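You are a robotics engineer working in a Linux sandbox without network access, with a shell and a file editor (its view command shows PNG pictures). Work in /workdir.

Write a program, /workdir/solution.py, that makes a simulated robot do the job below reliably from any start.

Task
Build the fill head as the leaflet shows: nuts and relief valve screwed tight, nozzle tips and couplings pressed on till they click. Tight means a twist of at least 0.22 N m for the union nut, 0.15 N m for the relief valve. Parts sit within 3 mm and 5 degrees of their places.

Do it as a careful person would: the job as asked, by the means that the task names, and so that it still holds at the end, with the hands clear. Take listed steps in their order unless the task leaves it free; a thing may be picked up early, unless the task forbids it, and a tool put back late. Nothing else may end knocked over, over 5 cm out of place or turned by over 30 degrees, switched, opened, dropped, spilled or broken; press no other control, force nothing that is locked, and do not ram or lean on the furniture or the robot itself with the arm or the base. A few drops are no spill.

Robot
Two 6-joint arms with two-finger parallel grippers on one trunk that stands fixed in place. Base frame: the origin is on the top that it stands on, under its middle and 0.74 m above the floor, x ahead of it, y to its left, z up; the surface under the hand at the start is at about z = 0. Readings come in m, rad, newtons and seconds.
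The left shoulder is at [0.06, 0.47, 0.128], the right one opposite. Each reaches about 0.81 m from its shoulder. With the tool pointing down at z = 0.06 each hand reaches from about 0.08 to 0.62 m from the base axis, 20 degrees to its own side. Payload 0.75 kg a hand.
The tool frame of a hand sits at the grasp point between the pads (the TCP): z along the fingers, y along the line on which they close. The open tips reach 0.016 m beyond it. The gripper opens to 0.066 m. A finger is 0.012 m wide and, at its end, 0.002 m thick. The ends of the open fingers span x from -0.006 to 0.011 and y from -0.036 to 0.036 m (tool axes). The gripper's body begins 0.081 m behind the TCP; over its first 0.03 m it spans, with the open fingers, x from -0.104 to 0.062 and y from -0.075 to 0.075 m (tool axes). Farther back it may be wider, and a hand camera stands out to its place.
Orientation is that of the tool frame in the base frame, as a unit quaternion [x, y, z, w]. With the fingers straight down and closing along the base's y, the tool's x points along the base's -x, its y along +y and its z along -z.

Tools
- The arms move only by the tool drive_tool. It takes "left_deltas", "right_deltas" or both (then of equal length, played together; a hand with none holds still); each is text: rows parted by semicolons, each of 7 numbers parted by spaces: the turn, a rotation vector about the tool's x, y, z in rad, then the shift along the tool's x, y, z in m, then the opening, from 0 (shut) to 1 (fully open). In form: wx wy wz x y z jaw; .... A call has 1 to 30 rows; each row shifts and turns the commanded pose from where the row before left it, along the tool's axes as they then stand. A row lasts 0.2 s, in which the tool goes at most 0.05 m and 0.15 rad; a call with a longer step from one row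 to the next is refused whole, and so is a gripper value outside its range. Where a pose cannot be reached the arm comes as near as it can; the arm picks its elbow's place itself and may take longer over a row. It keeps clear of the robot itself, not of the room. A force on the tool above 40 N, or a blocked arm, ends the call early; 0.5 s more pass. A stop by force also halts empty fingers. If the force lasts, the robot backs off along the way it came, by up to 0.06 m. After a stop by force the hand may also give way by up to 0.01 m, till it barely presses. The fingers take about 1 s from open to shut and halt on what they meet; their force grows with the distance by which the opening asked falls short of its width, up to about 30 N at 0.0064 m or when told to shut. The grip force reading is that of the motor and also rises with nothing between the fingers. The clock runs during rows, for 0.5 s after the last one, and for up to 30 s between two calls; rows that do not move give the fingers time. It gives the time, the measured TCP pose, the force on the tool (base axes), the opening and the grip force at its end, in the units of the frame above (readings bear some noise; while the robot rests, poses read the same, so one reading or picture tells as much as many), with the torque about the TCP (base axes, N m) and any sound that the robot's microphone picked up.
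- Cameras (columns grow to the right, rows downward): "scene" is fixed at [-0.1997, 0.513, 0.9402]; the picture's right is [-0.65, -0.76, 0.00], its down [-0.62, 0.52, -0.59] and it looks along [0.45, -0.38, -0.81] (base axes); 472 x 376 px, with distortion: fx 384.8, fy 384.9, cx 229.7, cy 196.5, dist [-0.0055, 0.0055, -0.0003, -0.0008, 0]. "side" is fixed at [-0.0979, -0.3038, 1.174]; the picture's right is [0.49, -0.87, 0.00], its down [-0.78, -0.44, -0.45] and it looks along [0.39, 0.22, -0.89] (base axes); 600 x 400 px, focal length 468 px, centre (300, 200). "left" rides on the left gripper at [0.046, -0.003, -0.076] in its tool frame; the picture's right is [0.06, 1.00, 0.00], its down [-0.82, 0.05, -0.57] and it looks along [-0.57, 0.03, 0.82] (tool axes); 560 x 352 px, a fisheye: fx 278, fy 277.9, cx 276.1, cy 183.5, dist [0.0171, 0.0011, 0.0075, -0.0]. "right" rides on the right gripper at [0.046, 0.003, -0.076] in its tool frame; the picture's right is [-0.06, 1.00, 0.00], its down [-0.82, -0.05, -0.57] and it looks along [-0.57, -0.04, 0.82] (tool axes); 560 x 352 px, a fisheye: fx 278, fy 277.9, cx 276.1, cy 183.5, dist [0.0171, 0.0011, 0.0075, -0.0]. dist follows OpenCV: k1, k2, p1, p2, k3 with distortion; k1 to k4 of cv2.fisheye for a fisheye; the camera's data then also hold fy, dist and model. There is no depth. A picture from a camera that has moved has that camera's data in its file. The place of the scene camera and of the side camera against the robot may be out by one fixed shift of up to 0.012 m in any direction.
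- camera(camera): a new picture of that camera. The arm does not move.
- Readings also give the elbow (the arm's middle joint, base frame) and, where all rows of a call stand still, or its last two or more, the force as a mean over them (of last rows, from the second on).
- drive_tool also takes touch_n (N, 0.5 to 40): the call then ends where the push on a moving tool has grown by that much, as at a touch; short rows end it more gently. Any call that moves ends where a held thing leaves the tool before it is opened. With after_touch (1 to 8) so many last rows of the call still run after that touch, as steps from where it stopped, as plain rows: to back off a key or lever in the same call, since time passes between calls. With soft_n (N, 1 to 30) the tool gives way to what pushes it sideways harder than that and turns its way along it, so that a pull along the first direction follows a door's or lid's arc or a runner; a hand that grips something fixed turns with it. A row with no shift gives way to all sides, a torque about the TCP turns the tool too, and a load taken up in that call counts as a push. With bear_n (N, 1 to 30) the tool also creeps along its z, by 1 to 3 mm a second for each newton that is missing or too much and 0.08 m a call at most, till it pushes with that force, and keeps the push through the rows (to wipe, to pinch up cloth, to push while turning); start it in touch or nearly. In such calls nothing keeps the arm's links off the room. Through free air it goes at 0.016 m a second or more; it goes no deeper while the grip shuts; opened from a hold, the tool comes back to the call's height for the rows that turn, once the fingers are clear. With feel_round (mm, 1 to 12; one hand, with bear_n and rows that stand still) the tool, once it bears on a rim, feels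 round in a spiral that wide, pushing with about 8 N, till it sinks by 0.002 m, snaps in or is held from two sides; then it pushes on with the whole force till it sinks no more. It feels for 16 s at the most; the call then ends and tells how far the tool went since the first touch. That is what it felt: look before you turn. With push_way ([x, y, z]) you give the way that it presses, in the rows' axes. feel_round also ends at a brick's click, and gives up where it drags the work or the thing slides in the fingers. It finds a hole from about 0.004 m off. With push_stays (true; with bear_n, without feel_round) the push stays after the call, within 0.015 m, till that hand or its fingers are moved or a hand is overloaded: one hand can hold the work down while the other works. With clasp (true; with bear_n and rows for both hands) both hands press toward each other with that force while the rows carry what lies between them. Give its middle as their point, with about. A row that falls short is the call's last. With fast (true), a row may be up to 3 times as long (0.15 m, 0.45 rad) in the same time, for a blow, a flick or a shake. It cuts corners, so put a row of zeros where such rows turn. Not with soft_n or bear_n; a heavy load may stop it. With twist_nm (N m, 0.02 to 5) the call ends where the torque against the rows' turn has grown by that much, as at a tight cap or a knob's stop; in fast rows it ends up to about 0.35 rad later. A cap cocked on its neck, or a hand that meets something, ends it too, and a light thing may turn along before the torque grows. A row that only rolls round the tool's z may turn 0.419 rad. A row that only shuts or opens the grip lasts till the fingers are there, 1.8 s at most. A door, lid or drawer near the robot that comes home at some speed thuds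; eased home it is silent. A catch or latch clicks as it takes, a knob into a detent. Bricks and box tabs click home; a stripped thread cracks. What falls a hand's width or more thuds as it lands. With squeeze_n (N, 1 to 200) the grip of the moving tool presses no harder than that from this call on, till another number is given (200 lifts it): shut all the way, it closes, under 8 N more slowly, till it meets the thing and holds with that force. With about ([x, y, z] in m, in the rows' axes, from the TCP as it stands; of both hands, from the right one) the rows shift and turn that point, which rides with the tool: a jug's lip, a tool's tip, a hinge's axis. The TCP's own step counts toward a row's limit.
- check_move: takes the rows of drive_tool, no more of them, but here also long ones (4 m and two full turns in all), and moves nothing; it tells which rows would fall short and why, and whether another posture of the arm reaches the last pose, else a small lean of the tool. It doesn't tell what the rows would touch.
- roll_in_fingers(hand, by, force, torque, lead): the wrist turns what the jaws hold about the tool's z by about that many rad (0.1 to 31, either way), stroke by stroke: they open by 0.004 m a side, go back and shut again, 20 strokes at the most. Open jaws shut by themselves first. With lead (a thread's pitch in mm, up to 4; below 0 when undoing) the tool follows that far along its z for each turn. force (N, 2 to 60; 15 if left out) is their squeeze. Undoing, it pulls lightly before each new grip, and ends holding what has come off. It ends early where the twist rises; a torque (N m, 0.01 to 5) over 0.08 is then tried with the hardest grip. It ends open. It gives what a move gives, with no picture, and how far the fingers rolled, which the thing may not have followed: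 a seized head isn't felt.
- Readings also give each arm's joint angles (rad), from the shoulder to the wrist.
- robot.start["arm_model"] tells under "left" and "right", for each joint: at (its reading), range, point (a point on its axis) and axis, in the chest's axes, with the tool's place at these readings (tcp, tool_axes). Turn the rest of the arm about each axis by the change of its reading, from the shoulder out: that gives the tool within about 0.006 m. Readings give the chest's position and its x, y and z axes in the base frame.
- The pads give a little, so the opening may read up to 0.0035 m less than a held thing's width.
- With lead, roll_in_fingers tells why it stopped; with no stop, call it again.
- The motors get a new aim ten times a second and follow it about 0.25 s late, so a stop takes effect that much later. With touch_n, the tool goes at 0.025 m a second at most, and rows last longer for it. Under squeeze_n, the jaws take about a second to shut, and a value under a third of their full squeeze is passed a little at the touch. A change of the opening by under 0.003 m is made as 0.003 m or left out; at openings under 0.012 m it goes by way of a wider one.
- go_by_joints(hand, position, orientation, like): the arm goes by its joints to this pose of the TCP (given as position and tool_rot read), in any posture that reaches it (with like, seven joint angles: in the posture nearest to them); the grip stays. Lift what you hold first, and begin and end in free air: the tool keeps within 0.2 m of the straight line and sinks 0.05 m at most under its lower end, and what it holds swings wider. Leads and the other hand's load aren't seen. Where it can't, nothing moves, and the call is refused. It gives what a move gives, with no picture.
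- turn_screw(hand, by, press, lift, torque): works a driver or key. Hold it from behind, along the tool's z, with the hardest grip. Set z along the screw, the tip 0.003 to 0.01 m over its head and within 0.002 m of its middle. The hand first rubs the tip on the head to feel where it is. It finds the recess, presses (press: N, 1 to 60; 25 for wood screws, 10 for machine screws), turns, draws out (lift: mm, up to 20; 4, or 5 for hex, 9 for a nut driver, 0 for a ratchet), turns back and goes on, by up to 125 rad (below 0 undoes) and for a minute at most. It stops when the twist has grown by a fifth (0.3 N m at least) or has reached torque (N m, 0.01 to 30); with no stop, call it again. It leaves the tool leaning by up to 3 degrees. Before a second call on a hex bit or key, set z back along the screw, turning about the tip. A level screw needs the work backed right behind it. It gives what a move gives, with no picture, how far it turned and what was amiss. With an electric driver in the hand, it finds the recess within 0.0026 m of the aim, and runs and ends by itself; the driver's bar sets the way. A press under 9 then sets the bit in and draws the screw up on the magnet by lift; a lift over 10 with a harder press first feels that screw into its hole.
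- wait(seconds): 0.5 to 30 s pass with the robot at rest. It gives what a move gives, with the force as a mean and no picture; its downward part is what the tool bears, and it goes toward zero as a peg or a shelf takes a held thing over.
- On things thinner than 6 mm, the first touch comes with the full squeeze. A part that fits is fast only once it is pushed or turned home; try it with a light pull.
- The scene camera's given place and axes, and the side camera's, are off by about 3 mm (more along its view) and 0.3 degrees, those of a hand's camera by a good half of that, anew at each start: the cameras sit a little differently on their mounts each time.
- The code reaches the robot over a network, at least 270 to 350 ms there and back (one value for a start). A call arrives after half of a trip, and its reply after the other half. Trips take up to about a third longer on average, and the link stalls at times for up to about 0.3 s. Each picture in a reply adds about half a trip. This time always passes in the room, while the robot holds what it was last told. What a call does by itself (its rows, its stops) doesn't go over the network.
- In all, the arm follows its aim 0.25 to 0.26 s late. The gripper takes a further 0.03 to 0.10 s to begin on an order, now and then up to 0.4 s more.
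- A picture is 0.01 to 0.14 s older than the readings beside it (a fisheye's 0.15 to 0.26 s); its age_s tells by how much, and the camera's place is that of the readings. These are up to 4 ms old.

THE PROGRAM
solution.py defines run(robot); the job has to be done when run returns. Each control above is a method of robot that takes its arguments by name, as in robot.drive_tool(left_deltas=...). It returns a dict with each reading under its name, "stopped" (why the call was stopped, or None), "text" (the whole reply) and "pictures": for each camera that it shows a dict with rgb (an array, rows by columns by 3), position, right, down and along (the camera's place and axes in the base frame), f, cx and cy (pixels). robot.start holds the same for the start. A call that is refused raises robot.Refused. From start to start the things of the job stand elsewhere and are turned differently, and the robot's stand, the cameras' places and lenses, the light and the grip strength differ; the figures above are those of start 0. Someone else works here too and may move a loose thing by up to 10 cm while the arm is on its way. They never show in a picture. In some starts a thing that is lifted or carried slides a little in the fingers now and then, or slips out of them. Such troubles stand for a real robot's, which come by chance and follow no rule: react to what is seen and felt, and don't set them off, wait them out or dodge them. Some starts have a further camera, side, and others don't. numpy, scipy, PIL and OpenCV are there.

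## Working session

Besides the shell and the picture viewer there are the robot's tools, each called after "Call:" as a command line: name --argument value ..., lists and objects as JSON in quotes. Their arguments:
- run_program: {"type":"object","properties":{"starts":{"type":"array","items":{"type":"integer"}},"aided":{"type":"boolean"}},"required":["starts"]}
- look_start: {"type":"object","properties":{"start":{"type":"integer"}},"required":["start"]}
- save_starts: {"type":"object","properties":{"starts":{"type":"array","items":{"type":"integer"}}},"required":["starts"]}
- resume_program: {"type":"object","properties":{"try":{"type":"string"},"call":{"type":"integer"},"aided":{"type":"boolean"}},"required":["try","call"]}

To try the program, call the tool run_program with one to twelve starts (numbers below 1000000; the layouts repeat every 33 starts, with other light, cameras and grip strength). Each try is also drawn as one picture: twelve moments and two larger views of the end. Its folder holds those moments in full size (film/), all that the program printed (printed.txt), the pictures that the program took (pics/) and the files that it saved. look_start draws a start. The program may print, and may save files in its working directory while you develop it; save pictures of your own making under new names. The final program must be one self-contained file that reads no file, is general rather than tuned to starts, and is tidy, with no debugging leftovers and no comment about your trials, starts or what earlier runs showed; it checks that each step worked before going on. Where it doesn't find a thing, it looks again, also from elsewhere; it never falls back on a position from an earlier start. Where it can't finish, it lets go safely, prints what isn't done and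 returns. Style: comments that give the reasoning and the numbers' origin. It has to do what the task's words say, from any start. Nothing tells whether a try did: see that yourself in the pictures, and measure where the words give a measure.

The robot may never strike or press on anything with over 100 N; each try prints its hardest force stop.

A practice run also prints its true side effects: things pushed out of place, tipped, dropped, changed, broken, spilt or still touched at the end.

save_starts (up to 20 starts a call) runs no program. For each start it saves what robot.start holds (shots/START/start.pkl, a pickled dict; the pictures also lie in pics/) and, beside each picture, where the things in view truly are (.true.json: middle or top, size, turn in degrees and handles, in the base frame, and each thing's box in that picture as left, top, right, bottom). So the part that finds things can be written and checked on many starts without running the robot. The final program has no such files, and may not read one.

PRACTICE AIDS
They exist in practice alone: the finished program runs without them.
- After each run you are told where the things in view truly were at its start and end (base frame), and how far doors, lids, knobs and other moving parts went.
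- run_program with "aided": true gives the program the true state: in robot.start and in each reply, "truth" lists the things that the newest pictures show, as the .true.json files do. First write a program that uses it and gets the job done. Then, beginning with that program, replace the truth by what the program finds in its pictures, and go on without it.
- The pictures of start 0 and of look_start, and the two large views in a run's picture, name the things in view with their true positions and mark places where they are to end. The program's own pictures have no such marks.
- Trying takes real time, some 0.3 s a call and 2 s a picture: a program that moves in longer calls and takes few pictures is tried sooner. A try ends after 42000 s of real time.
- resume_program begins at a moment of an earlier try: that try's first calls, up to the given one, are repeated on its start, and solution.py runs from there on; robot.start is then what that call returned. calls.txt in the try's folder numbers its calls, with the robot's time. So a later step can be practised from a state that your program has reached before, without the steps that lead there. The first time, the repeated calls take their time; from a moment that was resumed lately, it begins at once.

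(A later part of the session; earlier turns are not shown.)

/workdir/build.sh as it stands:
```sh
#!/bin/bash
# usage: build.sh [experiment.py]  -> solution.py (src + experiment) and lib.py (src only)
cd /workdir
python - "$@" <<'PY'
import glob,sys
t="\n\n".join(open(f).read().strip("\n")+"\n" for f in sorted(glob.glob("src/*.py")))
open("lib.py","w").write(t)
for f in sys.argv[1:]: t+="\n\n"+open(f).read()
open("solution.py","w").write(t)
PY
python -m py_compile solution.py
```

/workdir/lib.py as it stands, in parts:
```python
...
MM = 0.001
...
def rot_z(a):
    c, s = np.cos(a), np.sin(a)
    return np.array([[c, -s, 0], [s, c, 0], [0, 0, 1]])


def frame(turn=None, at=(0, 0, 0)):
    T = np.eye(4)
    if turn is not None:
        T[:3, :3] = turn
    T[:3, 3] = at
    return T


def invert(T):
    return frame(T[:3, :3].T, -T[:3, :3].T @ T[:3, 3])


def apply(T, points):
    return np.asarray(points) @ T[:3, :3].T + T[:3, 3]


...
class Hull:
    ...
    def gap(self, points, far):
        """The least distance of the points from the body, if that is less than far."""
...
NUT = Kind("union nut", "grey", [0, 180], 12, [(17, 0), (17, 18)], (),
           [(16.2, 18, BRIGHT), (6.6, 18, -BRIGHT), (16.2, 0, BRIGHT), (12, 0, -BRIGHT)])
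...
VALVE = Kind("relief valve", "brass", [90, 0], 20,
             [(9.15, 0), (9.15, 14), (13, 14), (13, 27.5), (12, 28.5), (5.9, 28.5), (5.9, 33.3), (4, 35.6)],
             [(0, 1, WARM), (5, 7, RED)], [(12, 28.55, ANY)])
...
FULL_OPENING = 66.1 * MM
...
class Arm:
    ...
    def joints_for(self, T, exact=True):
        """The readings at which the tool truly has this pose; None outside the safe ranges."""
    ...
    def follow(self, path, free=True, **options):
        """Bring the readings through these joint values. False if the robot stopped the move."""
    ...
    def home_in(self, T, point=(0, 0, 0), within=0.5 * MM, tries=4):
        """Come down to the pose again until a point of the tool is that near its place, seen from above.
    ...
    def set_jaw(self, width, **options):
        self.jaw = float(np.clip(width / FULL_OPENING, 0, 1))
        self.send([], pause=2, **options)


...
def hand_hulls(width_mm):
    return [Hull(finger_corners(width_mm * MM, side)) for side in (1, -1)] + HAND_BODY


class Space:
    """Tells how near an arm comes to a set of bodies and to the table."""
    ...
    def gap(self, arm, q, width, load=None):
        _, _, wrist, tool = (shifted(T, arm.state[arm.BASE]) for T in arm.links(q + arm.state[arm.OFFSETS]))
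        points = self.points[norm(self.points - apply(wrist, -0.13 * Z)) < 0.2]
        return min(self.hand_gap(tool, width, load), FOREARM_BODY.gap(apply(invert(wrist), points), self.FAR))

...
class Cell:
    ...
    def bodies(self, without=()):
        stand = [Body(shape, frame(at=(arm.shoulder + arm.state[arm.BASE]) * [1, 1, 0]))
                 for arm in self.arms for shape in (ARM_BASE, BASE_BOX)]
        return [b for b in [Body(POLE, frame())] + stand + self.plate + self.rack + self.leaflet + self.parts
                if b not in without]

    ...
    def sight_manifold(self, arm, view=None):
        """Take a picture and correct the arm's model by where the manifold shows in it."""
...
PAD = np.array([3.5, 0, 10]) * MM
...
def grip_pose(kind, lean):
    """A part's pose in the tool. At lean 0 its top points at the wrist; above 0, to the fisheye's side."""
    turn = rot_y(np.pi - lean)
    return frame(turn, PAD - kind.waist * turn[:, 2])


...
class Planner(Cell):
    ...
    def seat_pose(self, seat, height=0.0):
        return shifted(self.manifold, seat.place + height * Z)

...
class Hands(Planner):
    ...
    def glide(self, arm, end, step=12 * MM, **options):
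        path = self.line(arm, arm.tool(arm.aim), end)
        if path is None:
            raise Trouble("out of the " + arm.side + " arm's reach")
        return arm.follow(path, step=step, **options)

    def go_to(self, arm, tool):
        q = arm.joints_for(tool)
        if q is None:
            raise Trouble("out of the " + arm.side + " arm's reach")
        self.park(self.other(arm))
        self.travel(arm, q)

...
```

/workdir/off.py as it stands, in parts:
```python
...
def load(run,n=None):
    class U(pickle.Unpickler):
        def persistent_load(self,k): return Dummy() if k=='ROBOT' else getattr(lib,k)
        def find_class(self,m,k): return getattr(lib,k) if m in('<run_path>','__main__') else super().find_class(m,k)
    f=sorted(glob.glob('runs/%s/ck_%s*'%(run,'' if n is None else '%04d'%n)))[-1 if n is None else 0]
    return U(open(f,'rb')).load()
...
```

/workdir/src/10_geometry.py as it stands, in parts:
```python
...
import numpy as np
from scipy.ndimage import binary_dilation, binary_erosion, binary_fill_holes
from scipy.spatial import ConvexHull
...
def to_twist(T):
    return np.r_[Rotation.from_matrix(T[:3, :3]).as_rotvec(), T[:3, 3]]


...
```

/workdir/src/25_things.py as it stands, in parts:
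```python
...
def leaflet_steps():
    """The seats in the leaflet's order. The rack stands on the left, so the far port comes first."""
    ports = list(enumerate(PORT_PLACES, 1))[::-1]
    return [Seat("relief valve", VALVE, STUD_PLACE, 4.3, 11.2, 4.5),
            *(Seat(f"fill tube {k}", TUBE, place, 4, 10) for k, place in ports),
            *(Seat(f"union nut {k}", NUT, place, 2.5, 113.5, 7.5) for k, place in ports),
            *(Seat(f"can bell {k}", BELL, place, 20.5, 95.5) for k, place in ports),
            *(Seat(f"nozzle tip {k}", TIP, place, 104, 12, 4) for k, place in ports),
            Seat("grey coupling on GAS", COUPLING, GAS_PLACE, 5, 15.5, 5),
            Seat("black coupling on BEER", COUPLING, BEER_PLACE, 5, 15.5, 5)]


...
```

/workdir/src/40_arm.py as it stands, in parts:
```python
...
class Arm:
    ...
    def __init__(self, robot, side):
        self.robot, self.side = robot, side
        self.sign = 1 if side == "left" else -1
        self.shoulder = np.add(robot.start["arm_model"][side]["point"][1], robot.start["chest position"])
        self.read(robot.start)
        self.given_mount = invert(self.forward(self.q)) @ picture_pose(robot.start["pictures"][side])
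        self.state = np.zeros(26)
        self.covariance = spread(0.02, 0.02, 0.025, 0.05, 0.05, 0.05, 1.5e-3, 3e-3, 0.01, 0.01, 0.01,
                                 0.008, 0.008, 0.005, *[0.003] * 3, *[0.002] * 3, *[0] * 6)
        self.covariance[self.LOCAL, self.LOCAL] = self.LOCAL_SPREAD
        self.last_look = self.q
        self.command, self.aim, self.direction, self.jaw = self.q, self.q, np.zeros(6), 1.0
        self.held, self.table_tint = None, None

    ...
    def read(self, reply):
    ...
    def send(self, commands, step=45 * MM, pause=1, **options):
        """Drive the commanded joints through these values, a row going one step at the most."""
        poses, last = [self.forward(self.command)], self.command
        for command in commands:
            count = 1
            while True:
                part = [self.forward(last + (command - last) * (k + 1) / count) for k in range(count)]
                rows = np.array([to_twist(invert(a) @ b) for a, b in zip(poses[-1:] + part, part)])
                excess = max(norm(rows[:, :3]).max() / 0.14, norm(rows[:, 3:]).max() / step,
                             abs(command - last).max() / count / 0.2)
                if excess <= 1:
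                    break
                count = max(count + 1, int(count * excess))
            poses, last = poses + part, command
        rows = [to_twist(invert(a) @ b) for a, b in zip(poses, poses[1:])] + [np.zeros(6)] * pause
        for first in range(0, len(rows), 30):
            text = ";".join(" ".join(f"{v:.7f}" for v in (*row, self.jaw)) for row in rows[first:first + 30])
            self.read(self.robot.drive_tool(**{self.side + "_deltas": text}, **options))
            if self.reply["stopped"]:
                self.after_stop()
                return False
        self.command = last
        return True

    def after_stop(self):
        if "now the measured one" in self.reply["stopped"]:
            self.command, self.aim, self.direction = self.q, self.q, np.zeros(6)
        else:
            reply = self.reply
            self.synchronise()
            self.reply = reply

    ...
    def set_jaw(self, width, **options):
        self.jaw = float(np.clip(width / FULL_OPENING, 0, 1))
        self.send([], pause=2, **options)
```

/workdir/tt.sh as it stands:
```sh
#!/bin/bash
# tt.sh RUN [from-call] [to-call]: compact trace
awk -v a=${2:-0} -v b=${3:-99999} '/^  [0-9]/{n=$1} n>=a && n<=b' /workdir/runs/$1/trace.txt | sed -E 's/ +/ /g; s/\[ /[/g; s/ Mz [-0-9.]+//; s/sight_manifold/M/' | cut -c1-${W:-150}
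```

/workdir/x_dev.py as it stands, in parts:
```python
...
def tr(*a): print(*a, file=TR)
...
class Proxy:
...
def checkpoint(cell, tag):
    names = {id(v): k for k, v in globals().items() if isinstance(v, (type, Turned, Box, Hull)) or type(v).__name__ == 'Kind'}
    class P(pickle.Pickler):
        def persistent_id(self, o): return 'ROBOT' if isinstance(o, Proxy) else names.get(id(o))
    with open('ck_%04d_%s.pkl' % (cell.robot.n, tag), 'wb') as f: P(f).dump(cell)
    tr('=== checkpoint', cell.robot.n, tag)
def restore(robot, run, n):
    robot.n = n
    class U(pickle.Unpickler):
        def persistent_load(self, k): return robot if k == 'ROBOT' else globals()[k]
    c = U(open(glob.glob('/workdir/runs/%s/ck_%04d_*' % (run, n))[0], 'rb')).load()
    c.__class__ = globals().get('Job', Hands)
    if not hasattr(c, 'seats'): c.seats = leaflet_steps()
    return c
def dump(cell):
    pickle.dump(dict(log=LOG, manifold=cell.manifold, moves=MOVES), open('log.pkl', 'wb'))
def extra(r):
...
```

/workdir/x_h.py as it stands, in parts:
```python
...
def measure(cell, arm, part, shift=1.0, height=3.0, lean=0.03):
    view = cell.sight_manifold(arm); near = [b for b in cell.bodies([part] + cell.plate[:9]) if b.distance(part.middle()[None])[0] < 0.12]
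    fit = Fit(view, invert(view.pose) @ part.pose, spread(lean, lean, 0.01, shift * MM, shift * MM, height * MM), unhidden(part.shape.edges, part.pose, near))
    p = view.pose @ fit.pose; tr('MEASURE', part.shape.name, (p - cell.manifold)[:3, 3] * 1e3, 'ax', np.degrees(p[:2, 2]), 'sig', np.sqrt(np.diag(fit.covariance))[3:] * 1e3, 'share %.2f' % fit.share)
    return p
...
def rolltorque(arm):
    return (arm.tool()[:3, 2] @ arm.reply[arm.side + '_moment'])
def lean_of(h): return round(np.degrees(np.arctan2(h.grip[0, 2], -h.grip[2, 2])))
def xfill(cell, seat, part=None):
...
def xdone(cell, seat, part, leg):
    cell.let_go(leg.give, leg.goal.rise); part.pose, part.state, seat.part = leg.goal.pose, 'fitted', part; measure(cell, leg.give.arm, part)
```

```bash
cd /workdir; ls runs/026_start0; ls runs/026_start0/film | head -20; ls v | head -50; cat dv.py sv.py; ./tt.sh 026_start0 352 400
```

```text
calls.txt
ck_0301_in.pkl
ck_0304_done.pkl
ck_0324_in.pkl
ck_0327_done.pkl
ck_0348_in.pkl
ck_0351_done.pkl
ck_0379_in.pkl
ck_0382_done.pkl
film
film.png
log.pkl
pics
printed.txt
solution.py
trace.txt
00_546s.png
01_576s.png
02_576s.png
03_608s.png
04_640s.png
05_640s.png
06_674s.png
07_674s.png
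08_714s.png
09_752s.png
10_752s.png
11_768s.png
m.png
m1.png
m2.png
m_bell.png
m_coupling.png
m_nut.png
m_tip.png
m_valve.png
scene0.png
side0.png
from lib import *
import pickle,util,time,sys
np.set_printoptions(linewidth=200,suppress=True,precision=2)
def mkview(e):
    rgb=cv2.imdecode(e['png'],1)
    v=View(dict(rgb=rgb,f=e['focal'][0],fy=e['focal'][1],cx=e['centre'][0],cy=e['centre'][1],dist=e['bend'][:-1][::-1]),e['pose'],e['mount'],e['width'],e.get('tint'))
    v.e=e; return v
def dots(im,uv,c,r=0,k=1):
    for p in uv:
        p=(int(round((p[0]+.5)*k-.5)),int(round((p[1]+.5)*k-.5))); cv2.circle(im,p,r,c,-1)
    return im
def rect(v,o,ex,ey,xr,yr,k=6,ticks=True):
    """picture resampled on the plane o+x*ex+y*ey (mm ranges), k px/mm, y up"""
    x,y=np.meshgrid(np.arange(xr[0],xr[1],1/k),np.arange(yr[1],yr[0],-1/k))
    uv=v.pixels(o+(x[...,None]*ex+y[...,None]*ey)*1e-3).astype(np.float32)
    im=np.clip(cv2.remap(v.rgb,uv,None,cv2.INTER_CUBIC),0,255).astype(np.uint8)
    if ticks:
        for a in range(-200,200,5):
            for b in range(-200,200,5):
                u,w=int((a-xr[0])*k),int((yr[1]-b)*k)
                if 0<=u<im.shape[1]-1 and 0<=w<im.shape[0]-1: im[w:w+2,u:u+2]=(255,0,255) if a%10 or b%10 else (255,255,0) if a and b else (255,0,0)
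    return im
# usage: sv.py run "indices" "(x0,x1,y0,y1,k)" [who] -> v/m.png of the logged views
from dv import *
L=pickle.load(open('runs/'+sys.argv[1]+'/log.pkl','rb'))['log']; idx=eval(sys.argv[2]) if len(sys.argv)>2 else range(len(L))
x0,x1,y0,y1,k=eval(sys.argv[3]) if len(sys.argv)>3 else (80,480,0,260,1); ims=[]; who=sys.argv[4] if len(sys.argv)>4 else ''
for i in idx:
    e=L[i]; im=cv2.resize(cv2.imdecode(e['png'],1),None,fx=k,fy=k,interpolation=cv2.INTER_CUBIC)
    for w,S,*_ in e.get('fits',[]):
        if S is not None and who in w: dots(im,S[S[:,2]>0,:2],(0,255,0),0+(k>1.6),k); dots(im,S[S[:,2]==0,:2],(255,0,0),0+(k>1.6),k)
    im=np.ascontiguousarray(im[int(y0*k):int(y1*k),int(x0*k):int(x1*k)]); cv2.putText(im,'%d %s'%(i,e['tag']),(3,14),0,.5,(255,255,0),1); ims.append(im)
util.save('m',util.grid(ims,min(len(ims),max(1,1650//ims[0].shape[1]))))
 352 714s l [300 600 270] off [-0.4 0.5 -0.5] w21.7 g0 F [7 4 5] 
 353 719s r [426 15 61] off [-1.6 -0.1 -1.9] w43.7 g0 F [-9 -11 -1] 
 v14 M n25 sh1.00 q0.90 d [-2.2 -0.7 -0.9] ax [0.5 0.3 -0. ]
 v14 refine n64 sh0.96 q0.92 d [0.7 0.9 0.7] ax [-0.4 -0.2 0. ]
 355 722s r [428 17 27] off [-0.5 1.4 0.2] w43.7 g0 F [2 2 3] 
 356 723s r [428 16 24] off [-0.6 -0.1 -2.5] w43.7 g0 F [1 1 2] 
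 357 725s r [428 15 26] off [-0.1 -1.3 -1. ] w43.7 g0 F [4 2 3] 
 358 727s r [430 16 30] off [1.3 0.2 3.4] w43.7 g0 F [2 2 5] 
 359 728s r [428 17 27] off [-0.7 0.9 0.5] w43.7 g0 F [1 1 3] 
 360 730s r [428 17 23] off [-0.4 1. 0.4] w43.7 g0 F [1 1 3] 
 361 731s r [427 17 23] off [-0.8 1.4 0.3] w32.7 g30 F [1 1 5] 
 362 734s r [427 16 60] off [-1.2 -0.2 -2.8] w32.7 g30 F [0 -1 -5] 
 v15 held n54 q0.79/0.79 pad [-1.7 -0.2 0.1] lean -0.3 
 364 739s r [333 -190 198] off [2.1 -1.8 2.2] w32.7 g30 F [1 0 4] 
 365 740s r [331 -188 187] off [-0. -0.1 0.4] w32.7 g30 F [0 0 4] 
 v16 M n95 sh1.00 q0.92 d [-0.8 1.7 0.1] ax [0.1 -0.2 -0. ]
 v16 held n47 q0.68/0.68 
 367 743s r [330 -187 186] off [-0.3 1. 0.2] w32.7 g30 F [1 0 4] 
 368 744s r [331 -187 186] off [0.1 0.9 -0.1] w32.7 g30 F [1 1 3] 
 369 746s r [330 -189 186] off [-0.3 -0.9 -0.4] w32.7 g30 F [0 1 4] 
 370 748s r [331 -187 187] off [0.2 0.7 0.7] w32.7 g30 F [0 0 3] 
 371 749s r [330 -188 179] off [-1. 0.3 -0.3] w32.7 g31 F [1 0 3] 
 372 750s r [330 -188 172] off [-0.8 0.2 -0. ] w32.7 g30 F [1 0 3] 
 373 752s r [330 -187 164] off [-0.8 0.5 0.3] w32.7 g30 F [0 1 3] 
 374 753s r [330 -187 153] off [-0.9 0.9 -1.1] w32.7 g30 F [1 1 3] 
 375 755s r [329 -187 132] off [-1.4 1.1 0.1] w32.7 g30 F [1 1 4] 
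 376 758s r [330 -187 99] off [-1. 0.6 -0.3] w32.7 g30 F [0 0 4] 
 377 759s r [330 -187 88] off [-0.9 0.9 0.2] w32.7 g30 F [0 1 4] 
 378 760s r [329 -187 81] off [-1.2 1. 0.4] w32.7 g30 F [1 2 4] 
 379 762s r [330 -187 76] off [-0.3 1.2 2.7] w32.7 g30 F [-3 -1 15] 
height 0.8
=== checkpoint 379 in
 380 763s r [330 -188 73] off [-0.2 0.3 -0.1] w43.3 g0 F [0 1 6] 
 381 767s r [329 -187 195] off [-1.8 0.5 0.9] w43.3 g0 F [0 1 -5] 
 v17 M n91 sh1.00 q0.94 d [0.2 0.4 0.1] ax [-0. -0. -0.]
 v17 measure n16 sh0.94 q0.84 d [1.6 -0.2 -1.4] ax [0.1 1. -0. ]
MEASURE union nut [23.6 -105.2 51.6] ax [0.1 1. ] sig [0.6 0.4 0.9] share 0.94
=== checkpoint 382 done
```

View /workdir/start0/pics/000_side.png

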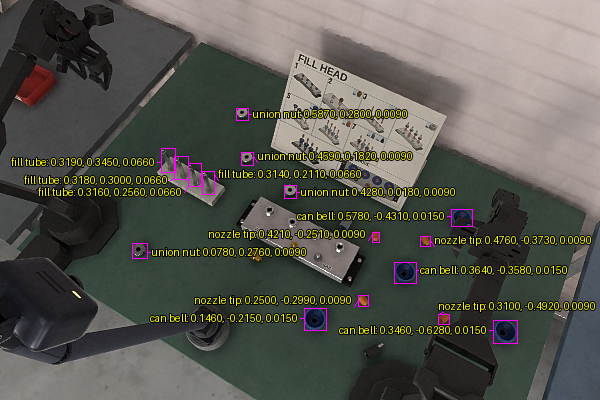

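```bash
cd /workdir; ./build.sh; cat > t10.py <<'E'
from off import *
c=load('026_start0',382)
print(c.manifold[:3,3])
for seat in c.seats[5:9]:
    sp=Space(c.bodies([seat.part]))
    print(seat.name)
    for arm in c.arms:
        for lean in (-60,-52,-45,-37,-30,-25,37,45,52,60):
            grip=grip_pose(NUT,np.radians(lean)); spins=np.radians(np.arange(0,360,5)); g=[];Q=[]
            for s in spins:
                gg=1
                for h in (0,seat.rest):
                    q=arm.joints_for(c.seat_pose(seat,h)@frame(rot_z(s))@invert(grip),False)
                    gg=min(gg,-1 if q is None else sp.gap(arm,q,44*MM))
                g.append(gg);Q.append(q)
            g=np.array(g); o=[]
            for m in (3,6):
                ok=g>m*MM; best=(0,0)
                for i in range(72):
                    n=0
                    while n<72 and ok[(i+n)%72] and (n==0 or abs(Q[(i+n)%72]-Q[(i+n-1)%72]).max()<0.5): n+=1
                    best=max(best,(n,i))
                o.append('%d..+%d'%(best[1]*5,(best[0]-1)*5))
            if (g>3*MM).any(): print('  ',arm.side[0],lean,o,end=';')
        print()
E
python t10.py
```

```text
[ 0.31 -0.08  0.  ]
union nut 4
   l -52 ['330..+0', '355..+-5'];   l 52 ['150..+0', '355..+-5'];
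   r -60 ['60..+125', '60..+125'];   r -52 ['60..+145', '90..+65'];   r -45 ['65..+140', '130..+30'];   r -37 ['65..+135', '135..+25'];   r -30 ['350..+200', '355..+-5'];   r 45 ['245..+140', '245..+100'];   r 52 ['300..+85', '300..+85'];
union nut 3
   l -60 ['330..+5', '355..+-5'];   l -52 ['330..+5', '355..+-5'];   l -45 ['330..+5', '355..+-5'];   l -37 ['340..+5', '355..+-5'];   l 45 ['155..+0', '355..+-5'];   l 52 ['150..+5', '355..+-5'];
   r -60 ['155..+25', '160..+20'];   r -52 ['155..+35', '160..+10'];   r -45 ['155..+45', '175..+10'];   r -37 ['160..+40', '170..+20'];   r -30 ['170..+20', '355..+-5'];   r 45 ['335..+45', '340..+40'];   r 52 ['335..+30', '340..+25'];
union nut 2
   l -37 ['15..+5', '355..+-5'];   l -30 ['355..+15', '355..+-5'];
   r -60 ['150..+20', '155..+15'];   r -52 ['150..+25', '155..+15'];   r -45 ['150..+30', '155..+10'];   r -37 ['160..+30', '170..+20'];   r -30 ['170..+20', '355..+-5'];   r 45 ['335..+25', '335..+25'];   r 52 ['330..+25', '335..+20'];
union nut 1
   l -60 ['200..+95', '200..+95'];   l -52 ['195..+90', '205..+65'];   l -45 ['195..+90', '200..+30'];   l -37 ['185..+195', '315..+25'];   l -30 ['180..+190', '355..+-5'];   l 45 ['15..+90', '15..+90'];   l 52 ['15..+60', '15..+55'];
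   r -60 ['330..+5', '330..+0'];   r -52 ['0..+30', '330..+5'];   r -45 ['325..+65', '355..+10'];   r -37 ['325..+55', '325..+15'];   r -30 ['320..+50', '355..+-5'];   r 45 ['170..+35', '180..+25'];   r 52 ['190..+20', '200..+5'];
```

```bash
cd /workdir; cat > src/65_fitting.py <<'E'
# --------------------------------------------------------------------------
# Screwing and pressing.
# --------------------------------------------------------------------------

Swing = namedtuple("Swing", "arm grip first last opening")


class Fitter(Hands):
    def swing(self, seat):
        """The longest clockwise stroke that a hand can make round a seat.

        The palm would meet a tube's top, so a nut is gripped aslant, and the next tubes end the stroke.
        """
        kind, space, swings = seat.kind, Space(self.bodies([seat.part])), []
        opening, step = kind.girth + 8 * MM, np.radians(4)
        for arm, lean in product(self.arms, [0] if kind is VALVE else np.radians([-55, -45, -37, -30, 45, 52])):
            grip = grip_pose(kind, lean)
            grip[0, 3] *= bool(lean)        # straight over a part, the roll joint alone turns it
            run, before = 0, None
            for spin in np.arange(0, 4 * np.pi, step):
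                tools = [self.seat_pose(seat, h) @ frame(rot_z(spin)) @ invert(grip) for h in (0, seat.rest, seat.entry + 10 * MM)]
                joints = [arm.joints_for(tool, False) for tool in tools]
                free = all(q is not None and space.gap(arm, q, opening) > 4 * MM for q in joints)
                run = run + 1 if free and before is not None and abs(joints[0] - before).max() < 0.3 else 0
                before = joints[0] if free else None
                if run:
                    swings.append(Swing(arm, grip, spin, spin - run * step, opening))
                elif spin > 2 * np.pi:
                    break
        return max(swings, key=lambda swing: swing.first - swing.last, default=None)
E
cat > x_e.py <<'E'
def run(robot):
    robot = Proxy(robot); cell = restore(robot, '026_start0', 382); cell.__class__ = Fitter; L, R = cell.arms; M = cell.manifold; P = cell.parts; S = cell.seats
    try:
        seat = S[5]; part = seat.part
        sw = cell.swing(seat); arm = sw.arm; tr(arm.side, lean_of(sw), np.degrees([sw.first, sw.last]))
        def tool(spin, h): return cell.seat_pose(seat, h) @ frame(rot_z(spin)) @ invert(sw.grip)
        def arc(a, b, h0, h1):
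            n = 2 + int(abs(a - b) / 0.13)
            return [arm.joints_for(tool(s, h)) for s, h in np.linspace((a, h0), (b, h1), n)[1:]]
        def report(tag):
            T = arm.tool(); A = arm.tool(arm.aim); w = Rotation.from_matrix(T[:3, :3] @ A[:3, :3].T).as_rotvec()
            m = np.array(arm.reply[arm.side + '_moment']); r = T[:3, 3] - cell.seat_pose(seat)[:3, 3]
            tr('   >>', tag, 'turn err', np.degrees(w), 'pad off', (apply(T, PAD) - apply(A, PAD)) * 1e3, 'Mv %.2f' % (m + np.cross(r, arm.force))[2], 'roll %.2f' % rolltorque(arm), 'dq', (arm.q - arm.aim) * 1e3)
        h = seat.rest + 1 * MM
        arm.jaw = sw.opening / FULL_OPENING
        mid = (sw.first + sw.last) / 2
        cell.go_to(arm, tool(sw.first, seat.entry + 10 * MM)); cell.sight_manifold(arm)
        cell.glide(arm, tool(sw.first, h + 10 * MM)); cell.sight_manifold(arm)
        cell.glide(arm, tool(sw.first, h)); arm.home_in(tool(sw.first, h), PAD, 1 * MM)
        for k in range(16):
            part.pose = cell.seat_pose(seat, h)
            p = measure(cell, arm, part, 0.5, 3, 0.01); h = (p - cell.seat_pose(seat))[2, 3]
            arm.set_jaw(0, squeeze_n=16); report('shut')
            arm.follow(arc(sw.first, sw.last, h, h - 2 * MM), free=False); report('turned')
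            arm.set_jaw(sw.opening); report('open')
            arm.follow(arc(sw.last, sw.first, h - 1 * MM, h - 0.5 * MM)); report('back')
            if k % 4 == 3: checkpoint(cell, 'stroke')
    except Exception: traceback.print_exc()
    finally: dump(cell)
E
./build.sh x_dev.py x_h.py x_e.py; cat > t10.py <<'E'
from off import *
c=load('026_start0',382); c.__class__=Fitter
for seat in c.seats[0:1]+c.seats[5:9]:
    t=time.time(); s=c.swing(seat); print(seat.name,s.arm.side,lean_of(s),np.degrees([s.first,s.last]),time.time()-t) if s else print(None)
E
python t10.py
```

```text
relief valve right 0 [192. 168.] 0.16830849647521973
union nut 4 right -30 [548. 352.] 1.7761805057525635
union nut 3 right -45 [176. 152.] 1.1647074222564697
union nut 2 right -55 [164. 148.] 1.1455261707305908
union nut 1 left -37 [380. 204.] 1.491295576095581
```

Call:
resume_program --try "026_start0" --call 382

```text
start 0: the program ran to its end; ended at 1130 s after 118 calls; force stops 0; side effects: none; picture: runs/027_start0/film.png
truly, at the start (base frame, m): fill tube middle [0.319, 0.345, 0.066], turned -92.0 degrees; can bell middle [0.364, -0.358, 0.015], turned 137.0 degrees; fill tube middle [0.318, 0.3, 0.066], turned -92.0 degrees; can bell middle [0.578, -0.431, 0.015], turned -54.0 degrees; fill tube middle [0.316, 0.256, 0.066], turned -92.0 degrees; can bell middle [0.346, -0.628, 0.015], turned -25.0 degrees; fill tube middle [0.314, 0.211, 0.066], turned -92.0 degrees; can bell middle [0.146, -0.215, 0.015], turned 42.0 degrees; union nut middle [0.078, 0.276, 0.009], turned -59.0 degrees; nozzle tip middle [0.31, -0.492, 0.009], turned -25.0 degrees; union nut middle [0.428, 0.018, 0.009], turned -163.0 degrees; nozzle tip middle [0.421,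 -0.251, 0.009], turned -155.0 degrees; union nut middle [0.587, 0.28, 0.009], turned 36.0 degrees; nozzle tip middle [0.25, -0.299, 0.009], turned -113.0 degrees; union nut middle [0.459, 0.182, 0.009], turned -136.0 degrees; nozzle tip middle [0.476, -0.373, 0.009], turned -123.0 degrees
truly, at the end (base frame, m): fill tube middle [0.332, 0.025, 0.102], turned -121.0 degrees; can bell middle [0.364, -0.358, 0.015], turned 137.0 degrees; fill tube middle [0.332, -0.045, 0.102], turned -72.0 degrees; can bell middle [0.578, -0.431, 0.015], turned -54.0 degrees; fill tube middle [0.332, -0.115, 0.102], turned 116.0 degrees; can bell middle [0.346, -0.628, 0.015], turned -25.0 degrees; fill tube middle [0.332, -0.185, 0.102], turned 117.0 degrees; can bell middle [0.146, -0.215, 0.015], turned 42.0 degrees; union nut middle [0.078, 0.276, 0.009], turned -59.0 degrees; nozzle tip middle [0.31, -0.492, 0.009], turned -25.0 degrees; union nut middle [0.332, -0.185, 0.057], turned 131.0 degrees; nozzle tip middle [0.421, -0.251, 0.009], turned -155.0 degrees; union nut middle [0.587, 0.28, 0.009], turned 36.0 degrees; nozzle tip middle [0.25, -0.299, 0.009], turned -113.0 degrees; union nut middle [0.459, 0.182, 0.009], turned -136.0 degrees; nozzle tip middle [0.476, -0.373, 0.009], turned -123.0 degrees
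```

```bash
cd /workdir; grep -E "MEASURE|>> (turned|shut)|heard|right" runs/027_start0/trace.txt | sed -E 's/ +/ /g' | cut -c1-170
```

```text
right -30 [548. 352.]
MEASURE union nut [ 21.3 -105.2 53.5] ax [-0.1 -0.2] sig [0.3 0.1 0.2] share 0.67
 >> shut turn err [-0.2 0.1 0.1] pad off [-1. 1.1 -0.8] Mv 0.06 roll 0.04 dq [ 4.2 3.2 -1.8 -0.5 1.1 3.7]
 >> turned turn err [-0. 0. -0.2] pad off [-0.5 1.3 0.7] Mv 0.20 roll 0.03 dq [ 3.7 2.1 -6. 2.2 7. 3.6]
MEASURE union nut [ 21.6 -105.1 52.8] ax [-0.3 0.2] sig [0.3 0.1 0.2] share 0.59
 >> shut turn err [-0.2 -0.1 -0.1] pad off [0.7 1.4 0.4] Mv -0.15 roll 0.10 dq [ 2.3 4.3 -9.1 -1.1 4.7 5.5]
 >> turned turn err [ 0.2 -0. 0.1] pad off [-2.2 1.5 1.3] Mv 0.25 roll -0.04 dq [ 7. -3.7 -0.2 2.1 3.3 3.6]
MEASURE union nut [ 21.5 -104.9 51.6] ax [-0.4 0.1] sig [0.3 0.1 0.2] share 0.64
 >> shut turn err [0.1 0.2 0.4] pad off [-0.6 1.3 0.7] Mv -0.06 roll -0.00 dq [ 3. 2.2 -5.4 1.3 5.4 -3. ]
 >> turned turn err [ 0.3 -0. 0.1] pad off [-0.9 1.5 2.2] Mv 0.20 roll -0.06 dq [ 3.1 -5. -2. 3.8 1.6 -1.8]
MEASURE union nut [ 21.5 -105. 50.7] ax [-0.2 0.2] sig [0.3 0.1 0.2] share 0.73
 >> shut turn err [0. 0.1 0.2] pad off [-0.7 1.3 1.3] Mv -0.14 roll 0.12 dq [ 2.7 0.9 -5.3 1.8 5.9 0.7]
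 >> turned turn err [ 0.3 -0.1 0.2] pad off [-0.7 1.3 2. ] Mv 0.14 roll 0.00 dq [ 3.1 -5.1 -0.1 0.3 -0.4 -0.6]
MEASURE union nut [ 21.6 -104.8 49.6] ax [-0.4 0.1] sig [0.3 0.1 0.2] share 0.71
 >> shut turn err [0.1 0.3 0.1] pad off [0.5 1.5 0.7] Mv 0.02 roll 0.01 dq [ 0.4 6.4 -11.4 3.8 9.1 -1.7]
 >> turned turn err [ 0.3 -0.1 0. ] pad off [-2. 1.5 1.5] Mv 0.22 roll -0.03 dq [ 6.8 -5. 1.6 -0.6 0.8 7.7]
MEASURE union nut [ 21.8 -104.8 48.9] ax [0.1 0.1] sig [0.3 0.2 0.2] share 0.59
 >> shut turn err [ 0.1 -0. 0.3] pad off [-0.4 1.1 0.5] Mv -0.03 roll 0.05 dq [ 2.7 0.2 -2.3 0.2 1.1 -2.6]
 >> turned turn err [-0.3 -0.1 1. ] pad off [-0.1 1.4 0.9] Mv 0.38 roll -0.23 dq [ 2.2 -1. -1.7 -1. -1.5 -16.8]
MEASURE union nut [ 21.6 -104.7 48.1] ax [-0.1 -0. ] sig [0.3 0.1 0.2] share 0.65
 >> shut turn err [0.3 0.1 0.2] pad off [-0.1 1.6 0.4] Mv -0.12 roll -0.09 dq [ 1.6 2.7 -5.6 3.6 2.8 -3.5]
 >> turned turn err [-0.2 -0.1 1.3] pad off [-1.2 1.4 0.8] Mv 0.50 roll -0.33 dq [ 4.1 -4. 3. -2.1 -5. -16.9]
MEASURE union nut [ 21.7 -104.6 48.3] ax [-0.1 -0.1] sig [0.3 0.1 0.2] share 0.65
 >> shut turn err [0.3 0.2 0.2] pad off [-0.4 1.6 0. ] Mv -0.15 roll -0.01 dq [ 1.6 3.4 -4.7 4.3 2.8 -4.4]
 >> turned turn err [-0.1 0. 0.8] pad off [-0.3 1.2 1. ] Mv 0.39 roll -0.23 dq [ 1.2 -2.4 -0.9 2.1 -2.4 -15.6]
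MEASURE union nut [ 21.5 -104.7 48.1] ax [-0.1 0. ] sig [0.3 0.1 0.2] share 0.69
 >> shut turn err [-0. 0.1 0.2] pad off [-0.3 1.6 -0.1] Mv -0.24 roll 0.07 dq [ 3.5 3.9 -6.1 0.6 3.2 0.8]
 >> turned turn err [-0.3 0.2 1.3] pad off [-0.8 1.2 1.5] Mv 0.44 roll -0.23 dq [ 1.4 -4. -1.5 5.7 -0.6 -27.1]
MEASURE union nut [ 21.7 -104.7 48.2] ax [-0.4 0.1] sig [0.3 0.1 0.2] share 0.64
 >> shut turn err [0.2 0.2 0.2] pad off [-1.1 1.5 0.2] Mv -0.17 roll 0.03 dq [ 2.6 1.3 -1.8 4.1 1.8 -3.4]
 >> turned turn err [-0.4 0.1 0.9] pad off [-1.1 1.3 0.7] Mv 0.39 roll -0.30 dq [ 4.2 -0.9 -1.6 1.5 1.7 -15.1]
MEASURE union nut [ 21.6 -104.7 48.1] ax [-0.3 0.1] sig [0.3 0.1 0.2] share 0.70
 >> shut turn err [0.3 0.1 0.3] pad off [-0.3 1.7 -0.8] Mv -0.10 roll -0.08 dq [ 2.4 3.3 -2.5 2.7 -1.7 -4.2]
 >> turned turn err [-0.4 -0. 0.8] pad off [-0.2 1.1 1.1] Mv 0.41 roll -0.22 dq [ 3.1 0.2 -4.2 -0.3 4.7 -14.1]
MEASURE union nut [ 21.5 -104.9 47.9] ax [-0.3 0.1] sig [0.3 0.1 0.2] share 0.65
 >> shut turn err [-0.1 0.2 0.2] pad off [-0. 1.7 -0.2] Mv -0.10 roll 0.04 dq [ 3.6 6.9 -10.1 -0. 6.9 1.4]
 >> turned turn err [-0.4 -0.2 0.9] pad off [-0.1 1.2 1.6] Mv 0.40 roll -0.24 dq [ 3.6 -1.6 -2.7 -3.4 2.7 -13. ]
MEASURE union nut [ 21.6 -104.8 48.2] ax [-0.1 -0.1] sig [0.3 0.1 0.2] share 0.70
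 >> shut turn err [0.1 0.2 0.4] pad off [-0.9 1.5 0.3] Mv -0.04 roll 0.04 dq [ 3.8 3.3 -5.4 1.5 5.3 -3.1]
 >> turned turn err [-0.4 0.3 1. ] pad off [0.3 1.2 1.4] Mv 0.45 roll -0.26 dq [ -1.6 -0.7 -6.3 9.2 2. -29.3]
MEASURE union nut [ 21.6 -104.8 48.1] ax [-0.4 0.1] sig [0.3 0.1 0.2] share 0.61
 >> shut turn err [-0.1 0.3 0.2] pad off [-0.6 1.7 -0.2] Mv -0.20 roll 0.09 dq [ 3.6 6.6 -8.6 1.4 7.3 1.3]
 >> turned turn err [-0.3 -0.2 0.9] pad off [0.1 1.3 1.9] Mv 0.39 roll -0.20 dq [ 2.6 -2.9 -2. -3.1 0.8 -13.9]
MEASURE union nut [ 21.6 -104.7 48.2] ax [-0.2 -0. ] sig [0.3 0.1 0.2] share 0.69
 >> shut turn err [-0. 0.2 0.3] pad off [-0.2 1.6 0.6] Mv -0.08 roll -0.01 dq [ 3. 4.9 -9.3 1.2 8.1 -0.5]
 >> turned turn err [-0.1 -0.1 1.1] pad off [-0.5 1.1 1.1] Mv 0.44 roll -0.25 dq [ 1.7 -5. 2.9 -1.3 -6.3 -15.8]
MEASURE union nut [ 21.7 -104.6 48.3] ax [-0.1 -0.1] sig [0.3 0.1 0.2] share 0.70
 >> shut turn err [ 0.1 -0. 0.3] pad off [-0.7 1.5 0.4] Mv -0.07 roll -0.02 dq [ 3.7 0.7 -2.9 0.6 1.2 -1.4]
 >> turned turn err [-0.2 0. 1.1] pad off [-0.2 1.2 0.7] Mv 0.39 roll -0.23 dq [ 0.6 -2.5 0.3 1.4 -4.8 -19. ]
```

```bash
cd /workdir; sed -i 's/NUT, place, 2.5, 113.5, 7.5)/NUT, place, 5, 111, 6)/; s/BELL, place, 20.5, 95.5)/BELL, place, 23, 93)/' src/25_things.py; ./build.sh; cat > t10.py <<'E'
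from off import *
c=load('026_start0',382); c.seats=leaflet_steps()
for seat in c.seats[6:8]:
    sp=Space(c.bodies())
    print(seat.name)
    for arm in c.arms:
        for lean in (-60,-52,-45,-37,-30,-25,37,45,52,60):
            grip=grip_pose(NUT,np.radians(lean)); o=[]
            for s in range(-40,320,5):
                T=c.seat_pose(seat,0)@frame(rot_z(np.radians(s)))@invert(grip)
                q=arm.joints_for(T,False)
                pts=apply(invert(T),sp.points); g=[h.gap(pts,0.03) for h in hand_hulls(42)]
                if min(g)>1e-3 and (q is not None or arm.side=='right'): o.append('%d:%.0f%s%s'%(s,min(g)*1e3,'FFrmcdw'[np.argmin(g)],'' if q is not None else '!'))
            if o: print('  ',arm.side[0],lean,*o)
E
python t10.py
```

```text
union nut 3
   l -60 -35:2F -30:6F -25:3F
   l -52 -35:1F -30:5F -25:4F
   l -45 -30:4r -25:6F -20:3F -15:2F
   l -37 -20:5r -15:6F -10:5F
   l -30 -15:1r
   l 37 160:1c 165:1c 170:1c
   l 45 150:4r 155:5F 160:2F
   l 52 145:2F 150:5F 155:4F
   l 60 145:2F 150:6F 155:3F
   r -60 -35:2F -30:6F -25:3F 155:5F 160:9F 165:9F 170:9F 175:9F 180:9F 185:9F! 190:9F! 195:9F! 200:9F! 205:9F! 210:6F! 215:2F!
   r -52 -35:1F -30:5F -25:4F 30:2F 150:2F 155:6F 160:8F 165:9F 170:9F 175:8F 180:9F 185:8F 190:8F 195:9F! 200:8F! 205:8F! 210:5F! 215:2F!
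   r -45 -30:4r -25:6F -20:3F -15:2F 30:3F 150:4r 155:7F 160:8F 165:8F 170:8F 175:9F 180:9F 185:9F 190:8F 195:8F 200:8F 205:7F! 210:4r!
   r -37 -20:5r -15:6F -10:5F -5:3F 0:2F 160:5r 165:8F 170:8F 175:9F 180:9F 185:9F 190:8F 195:8F 200:5r
   r -30 -15:1r -10:5r -5:8m 0:8m 5:6F 10:3F 15:1r 165:1r 170:5r 175:8m 180:8m 185:8m 190:5r 195:1r
   r -25 -5:4m 0:4m 5:4m 175:4m 180:4m 185:4m
   r 37 -20:1c -15:1c -10:1c -5:1c 0:1c 5:1c 10:1c 15:1c 20:1c 160:1c 165:1c 170:1c 175:1c
   r 45 -30:2F -25:6F -20:8F -15:9F -10:9F -5:9F 0:9F 5:9F 10:9F 15:9F 20:8F 25:8F! 30:4r! 150:4r 155:5F 160:2F 210:2F
   r 52 -30:1F -25:6F -20:9F -15:9F -10:9F -5:9F 0:9F 5:9F 10:9F 15:9F! 20:9F! 25:8F! 30:5F! 35:2F! 145:2F 150:5F 155:4F 210:1F
   r 60 -25:5F -20:8d -15:6d -10:6d -5:5d 0:6d 5:6d! 10:5d! 15:7d! 20:8d! 25:9F! 30:6F! 35:3F! 145:2F 150:6F 155:3F
union nut 2
   l -60 -35:2F -30:2F 215:2F
   l -52 -35:1F -30:3F 215:2F
   l -45 -30:3F 15:2F 20:3F
   l -37 0:2F 5:3F 10:5F 15:6F 20:5r
   l -30 -15:1r -10:3F -5:6F 0:8m 5:8m 10:5r 15:1r
   l -25 -5:4m 0:4m 5:4m
   l 37 185:1c 190:1c 195:1c 200:1c
   l 45 150:3F 200:2F
   l 52 35:2F 145:2F 150:3F
   l 60 35:3F 145:2F 150:2F
   r -60 -35:2F -30:2F 25:3F 30:6F 35:2F 145:2F 150:6F 155:9F 160:9F 165:9F 170:9F 175:9F! 180:9F! 185:9F! 190:9F! 195:9F! 200:9F! 205:9F! 210:6F! 215:2F!
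   r -52 -35:1F -30:3F 25:4F 30:5F 35:1F 145:2F 150:5F 155:8F 160:8F 165:9F 170:8F 175:8F 180:9F! 185:8F! 190:9F! 195:9F! 200:8F! 205:8F! 210:5F! 215:2F!
   r -45 -30:3F 15:2F 20:3F 25:6F 30:4r 150:4r 155:7F 160:8F 165:8F 170:8F 175:9F 180:9F 185:9F! 190:8F! 195:8F! 200:8F! 205:7F! 210:4r!
   r -37 0:2F 5:3F 10:5F 15:6F 20:5r 160:5r 165:8F 170:8F 175:9F 180:9F 185:9F 190:8F 195:8F! 200:5r!
   r -30 -15:1r -10:3F -5:6F 0:8m 5:8m 10:5r 15:1r 165:1r 170:5r 175:8m 180:8m 185:8m 190:5r 195:1r
   r -25 -5:4m 0:4m 5:4m 175:4m 180:4m 185:4m
   r 37 -20:1c -15:1c -10:1c -5:1c 0:1c 5:1c 10:1c! 15:1c! 20:1c! 185:1c 190:1c 195:1c 200:1c
   r 45 -30:4r -25:8F -20:8F -15:9F -10:9F -5:9F 0:9F 5:9F! 10:9F! 15:9F! 20:8F! 25:8F! 30:4r! 150:3F 200:2F 205:5F 210:4r
   r 52 -35:2F -30:5F -25:8F -20:9F -15:9F -10:9F -5:9F 0:9F! 5:9F! 10:9F! 15:9F! 20:9F! 25:8F! 30:5F! 35:2F! 145:2F 150:3F 205:4F 210:5F 215:2F
   r 60 -35:3F -30:6F -25:9F -20:9d -15:6d -10:6d -5:6d! 0:6d! 5:6d! 10:6d! 15:7d! 20:9d! 25:9F! 30:6F! 35:3F! 145:2F 150:2F 205:3F 210:6F 215:2F
```

```bash
cd /workdir; python - <<'E'
import re
p='src/40_arm.py'; t=open(p).read()
t=t.replace('''        self.command, self.aim, self.direction, self.jaw = self.q, self.q, np.zeros(6), 1.0
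''','''        self.command, self.aim, self.direction = self.q, self.q, np.zeros(6)
        self.jaw = self.jaw_sent = 1.0
''')
t=t.replace('''        rows = [to_twist(invert(a) @ b) for a, b in zip(poses, poses[1:])] + [np.zeros(6)] * pause
''','''        # A row that only changes the opening lasts till the fingers are there.
        rows = [np.zeros(6)] * int(self.jaw != self.jaw_sent)
        rows += [to_twist(invert(a) @ b) for a, b in zip(poses, poses[1:])] + [np.zeros(6)] * pause
        self.jaw_sent = self.jaw
''')
t=t.replace("self.send([], pause=2, **options)","self.send([], **options)")
open(p,'w').write(t)
p='x_dev.py'; t=open(p).read()
t=t.replace("    if not hasattr(c, 'seats'): c.seats = leaflet_steps()\n","""    if not hasattr(c, 'seats'): c.seats = leaflet_steps()
    for s, new in zip(c.seats, leaflet_steps()): s.place, s.entry, s.rest = new.place, new.entry, new.rest
    for a in c.arms: a.jaw_sent = a.jaw
""")
open(p,'w').write(t)
E
cat > src/65_fitting.py <<'E'
# --------------------------------------------------------------------------
# Screwing and pressing.
# --------------------------------------------------------------------------

# Spins about a seat: a stroke goes from first to last, and at entry the hand comes and goes.
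Swing = namedtuple("Swing", "arm grip first last entry opening")


class Fitter(Hands):
    def swing(self, seat):
        """The longest clockwise stroke that a hand can make round a seat.

        The palm would meet a tube's top, so a nut is gripped aslant, and the next tubes end the stroke.
        """
        kind, space, swings = seat.kind, Space(self.bodies([seat.part])), []
        opening, spins = kind.girth + 8 * MM, np.radians(np.arange(0, 720, 3))
        for arm, lean in product(self.arms, [0] if kind is VALVE else np.radians([-52, -45, -37, -30, 45, 52])):
            grip = grip_pose(kind, lean)
            grip[0, 3] *= bool(lean)        # straight over a part, the roll joint alone turns it

            def clear(spin, height):
                q = arm.joints_for(self.turned(seat, grip, spin, height), False)
                return q is not None and space.gap(arm, q, opening) > 3.5 * MM

            free = np.tile([clear(spin, 0) and clear(spin, seat.rest) for spin in spins[:len(spins) // 2]], 2)
            labels, count = label(free)
            for run in (spins[labels == k + 1] for k in range(count)):
                inside_out = sorted(run, key=lambda spin: abs(spin - run.mean()))
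                entry = next((spin for spin in inside_out
                              if all(clear(spin, h) for h in np.linspace(0, seat.entry + 10 * MM, 5))), None)
                if entry is not None:
                    swings.append(Swing(arm, grip, run[-1], run[0], entry, opening))
        return max(swings, key=lambda swing: swing.first - swing.last, default=None)

    def turned(self, seat, grip, spin, height):
        """The tool's pose with this grip on a seat's part, at this spin and this height over the seat."""
        return self.seat_pose(seat, height) @ frame(rot_z(spin)) @ invert(grip)
E
sed -i 's/from scipy.ndimage import binary_dilation, binary_erosion, binary_fill_holes/from scipy.ndimage import binary_dilation, binary_erosion, binary_fill_holes, label/' src/10_geometry.py
cat >> x_h.py <<'E'
def xreport(cell, arm, seat, tag):
    T = arm.tool(); A = arm.tool(arm.aim); w = Rotation.from_matrix(T[:3, :3] @ A[:3, :3].T).as_rotvec()
    m = np.array(arm.reply[arm.side + '_moment']); r = T[:3, 3] - cell.seat_pose(seat)[:3, 3]
    tr('   >>', tag, 'turn err', np.degrees(w), 'pad off', (apply(T, PAD) - apply(A, PAD)) * 1e3, 'Mv %.2f' % (m + np.cross(r, arm.force))[2], 'roll %.2f' % rolltorque(arm), 'g%.0f w%.1f' % (arm.grip_force, arm.width * 1e3))
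def xarc(cell, sw, seat, a, b, h0, h1):
    n = 2 + int(abs(a - b) / 0.13)
    return [sw.arm.joints_for(cell.turned(seat, sw.grip, s, h)) for s, h in np.linspace((a, h0), (b, h1), n)[1:]]
E
grep -n "checkpoint" runs/027_start0/trace.txt
cat > x_e.py <<'E'
def run(robot):
    robot = Proxy(robot); cell = restore(robot, '027_start0', 460); cell.__class__ = Fitter; L, R = cell.arms; M = cell.manifold; P = cell.parts; S = cell.seats
    try:
        seat = S[5]; part = seat.part; arm = R
        sw = Swing(R, grip_pose(NUT, np.radians(-30)), np.radians(548), np.radians(518), np.radians(540), 42 * MM)
        for sq, pause in ((8, 1), (16, 1), (16, 0), (16, 6), (24, 1), (200, 1), (200, 0), (200, 6), (200, 1)):
            arm.jaw = 0
            arm.follow(xarc(cell, sw, seat, sw.first, sw.last, 0, 0), free=False, squeeze_n=sq, pause=pause); xreport(cell, arm, seat, 'turned %d %d' % (sq, pause))
            arm.jaw = sw.opening / FULL_OPENING
            arm.follow(xarc(cell, sw, seat, sw.last, sw.first, 0, 0)); xreport(cell, arm, seat, 'back')
        part.pose = cell.seat_pose(seat); measure(cell, arm, part, 0.5, 3, 0.01)
        cell.glide(arm, cell.turned(seat, sw.grip, sw.first, seat.entry + 10 * MM)); checkpoint(cell, 'tight')
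        for seat in (S[7], S[6]):
            part, leg = xfill(cell, seat); xdone(cell, seat, part, leg); checkpoint(cell, 'on')
            sw = cell.swing(seat); arm = sw.arm; tr(arm.side, lean_of(sw), np.degrees([sw.first, sw.last, sw.entry]))
            arm.jaw = sw.opening / FULL_OPENING; h = seat.rest
            cell.go_to(arm, cell.turned(seat, sw.grip, sw.entry, seat.entry + 10 * MM)); cell.sight_manifold(arm)
            cell.glide(arm, cell.turned(seat, sw.grip, sw.entry, h + 15 * MM)); cell.sight_manifold(arm)
            cell.glide(arm, cell.turned(seat, sw.grip, sw.entry, h)); at = sw.entry
            for k in range(int(3.6 * 2 * np.pi / (sw.first - sw.last))):
                arm.jaw = sw.opening / FULL_OPENING
                arm.follow(xarc(cell, sw, seat, at, sw.first, h, h)); xreport(cell, arm, seat, 'back'); at = sw.last
                if k % 4 == 0:
                    part.pose = cell.seat_pose(seat, h); p = measure(cell, arm, part, 0.5, 2, 0.01); h = np.clip((p - cell.seat_pose(seat))[2, 3], 0, seat.rest)
                arm.jaw = 0
                arm.follow(xarc(cell, sw, seat, sw.first, sw.last, h, h - 1 * MM), free=False); xreport(cell, arm, seat, 'turned')
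            arm.jaw = sw.opening / FULL_OPENING
            arm.follow(xarc(cell, sw, seat, at, sw.entry, h, h)); part.pose = cell.seat_pose(seat); measure(cell, arm, part, 0.5, 2, 0.01)
            cell.glide(arm, cell.turned(seat, sw.grip, sw.entry, seat.entry + 10 * MM)); checkpoint(cell, 'tight')
    except Exception: traceback.print_exc()
    finally: dump(cell)
E
./build.sh x_dev.py x_h.py x_e.py; cat > t10.py <<'E'
from off import *
c=load('026_start0',382); c.__class__=Fitter
for s, new in zip(c.seats, leaflet_steps()): s.place, s.entry, s.rest = new.place, new.entry, new.rest
for seat in c.seats[0:1]+c.seats[5:9]:
    t=time.time(); s=c.swing(seat); print(seat.name,s.arm.side,lean_of(s),np.degrees([s.first,s.last,s.entry]),time.time()-t) if s else print(None)
E
python t10.py
```

```text
52:=== checkpoint 416 stroke
97:=== checkpoint 444 stroke
142:=== checkpoint 472 stroke
187:=== checkpoint 500 stroke
relief valve right 0 [192. 168. 180.] 0.24735236167907715
union nut 4 right -30 [549. 351. 450.] 2.2720890045166016
union nut 3 right -45 [201. 150. 174.] 1.9697537422180176
union nut 2 right -37 [549. 519. 528.] 1.9069690704345703
union nut 1 left -37 [381. 186. 285.] 2.574085235595703
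```

```bash
cd /workdir; sed -i "s/'027_start0', 460/'027_start0', 444/" x_e.py; ./build.sh x_dev.py x_h.py x_e.py
```

```text
(no output)
```

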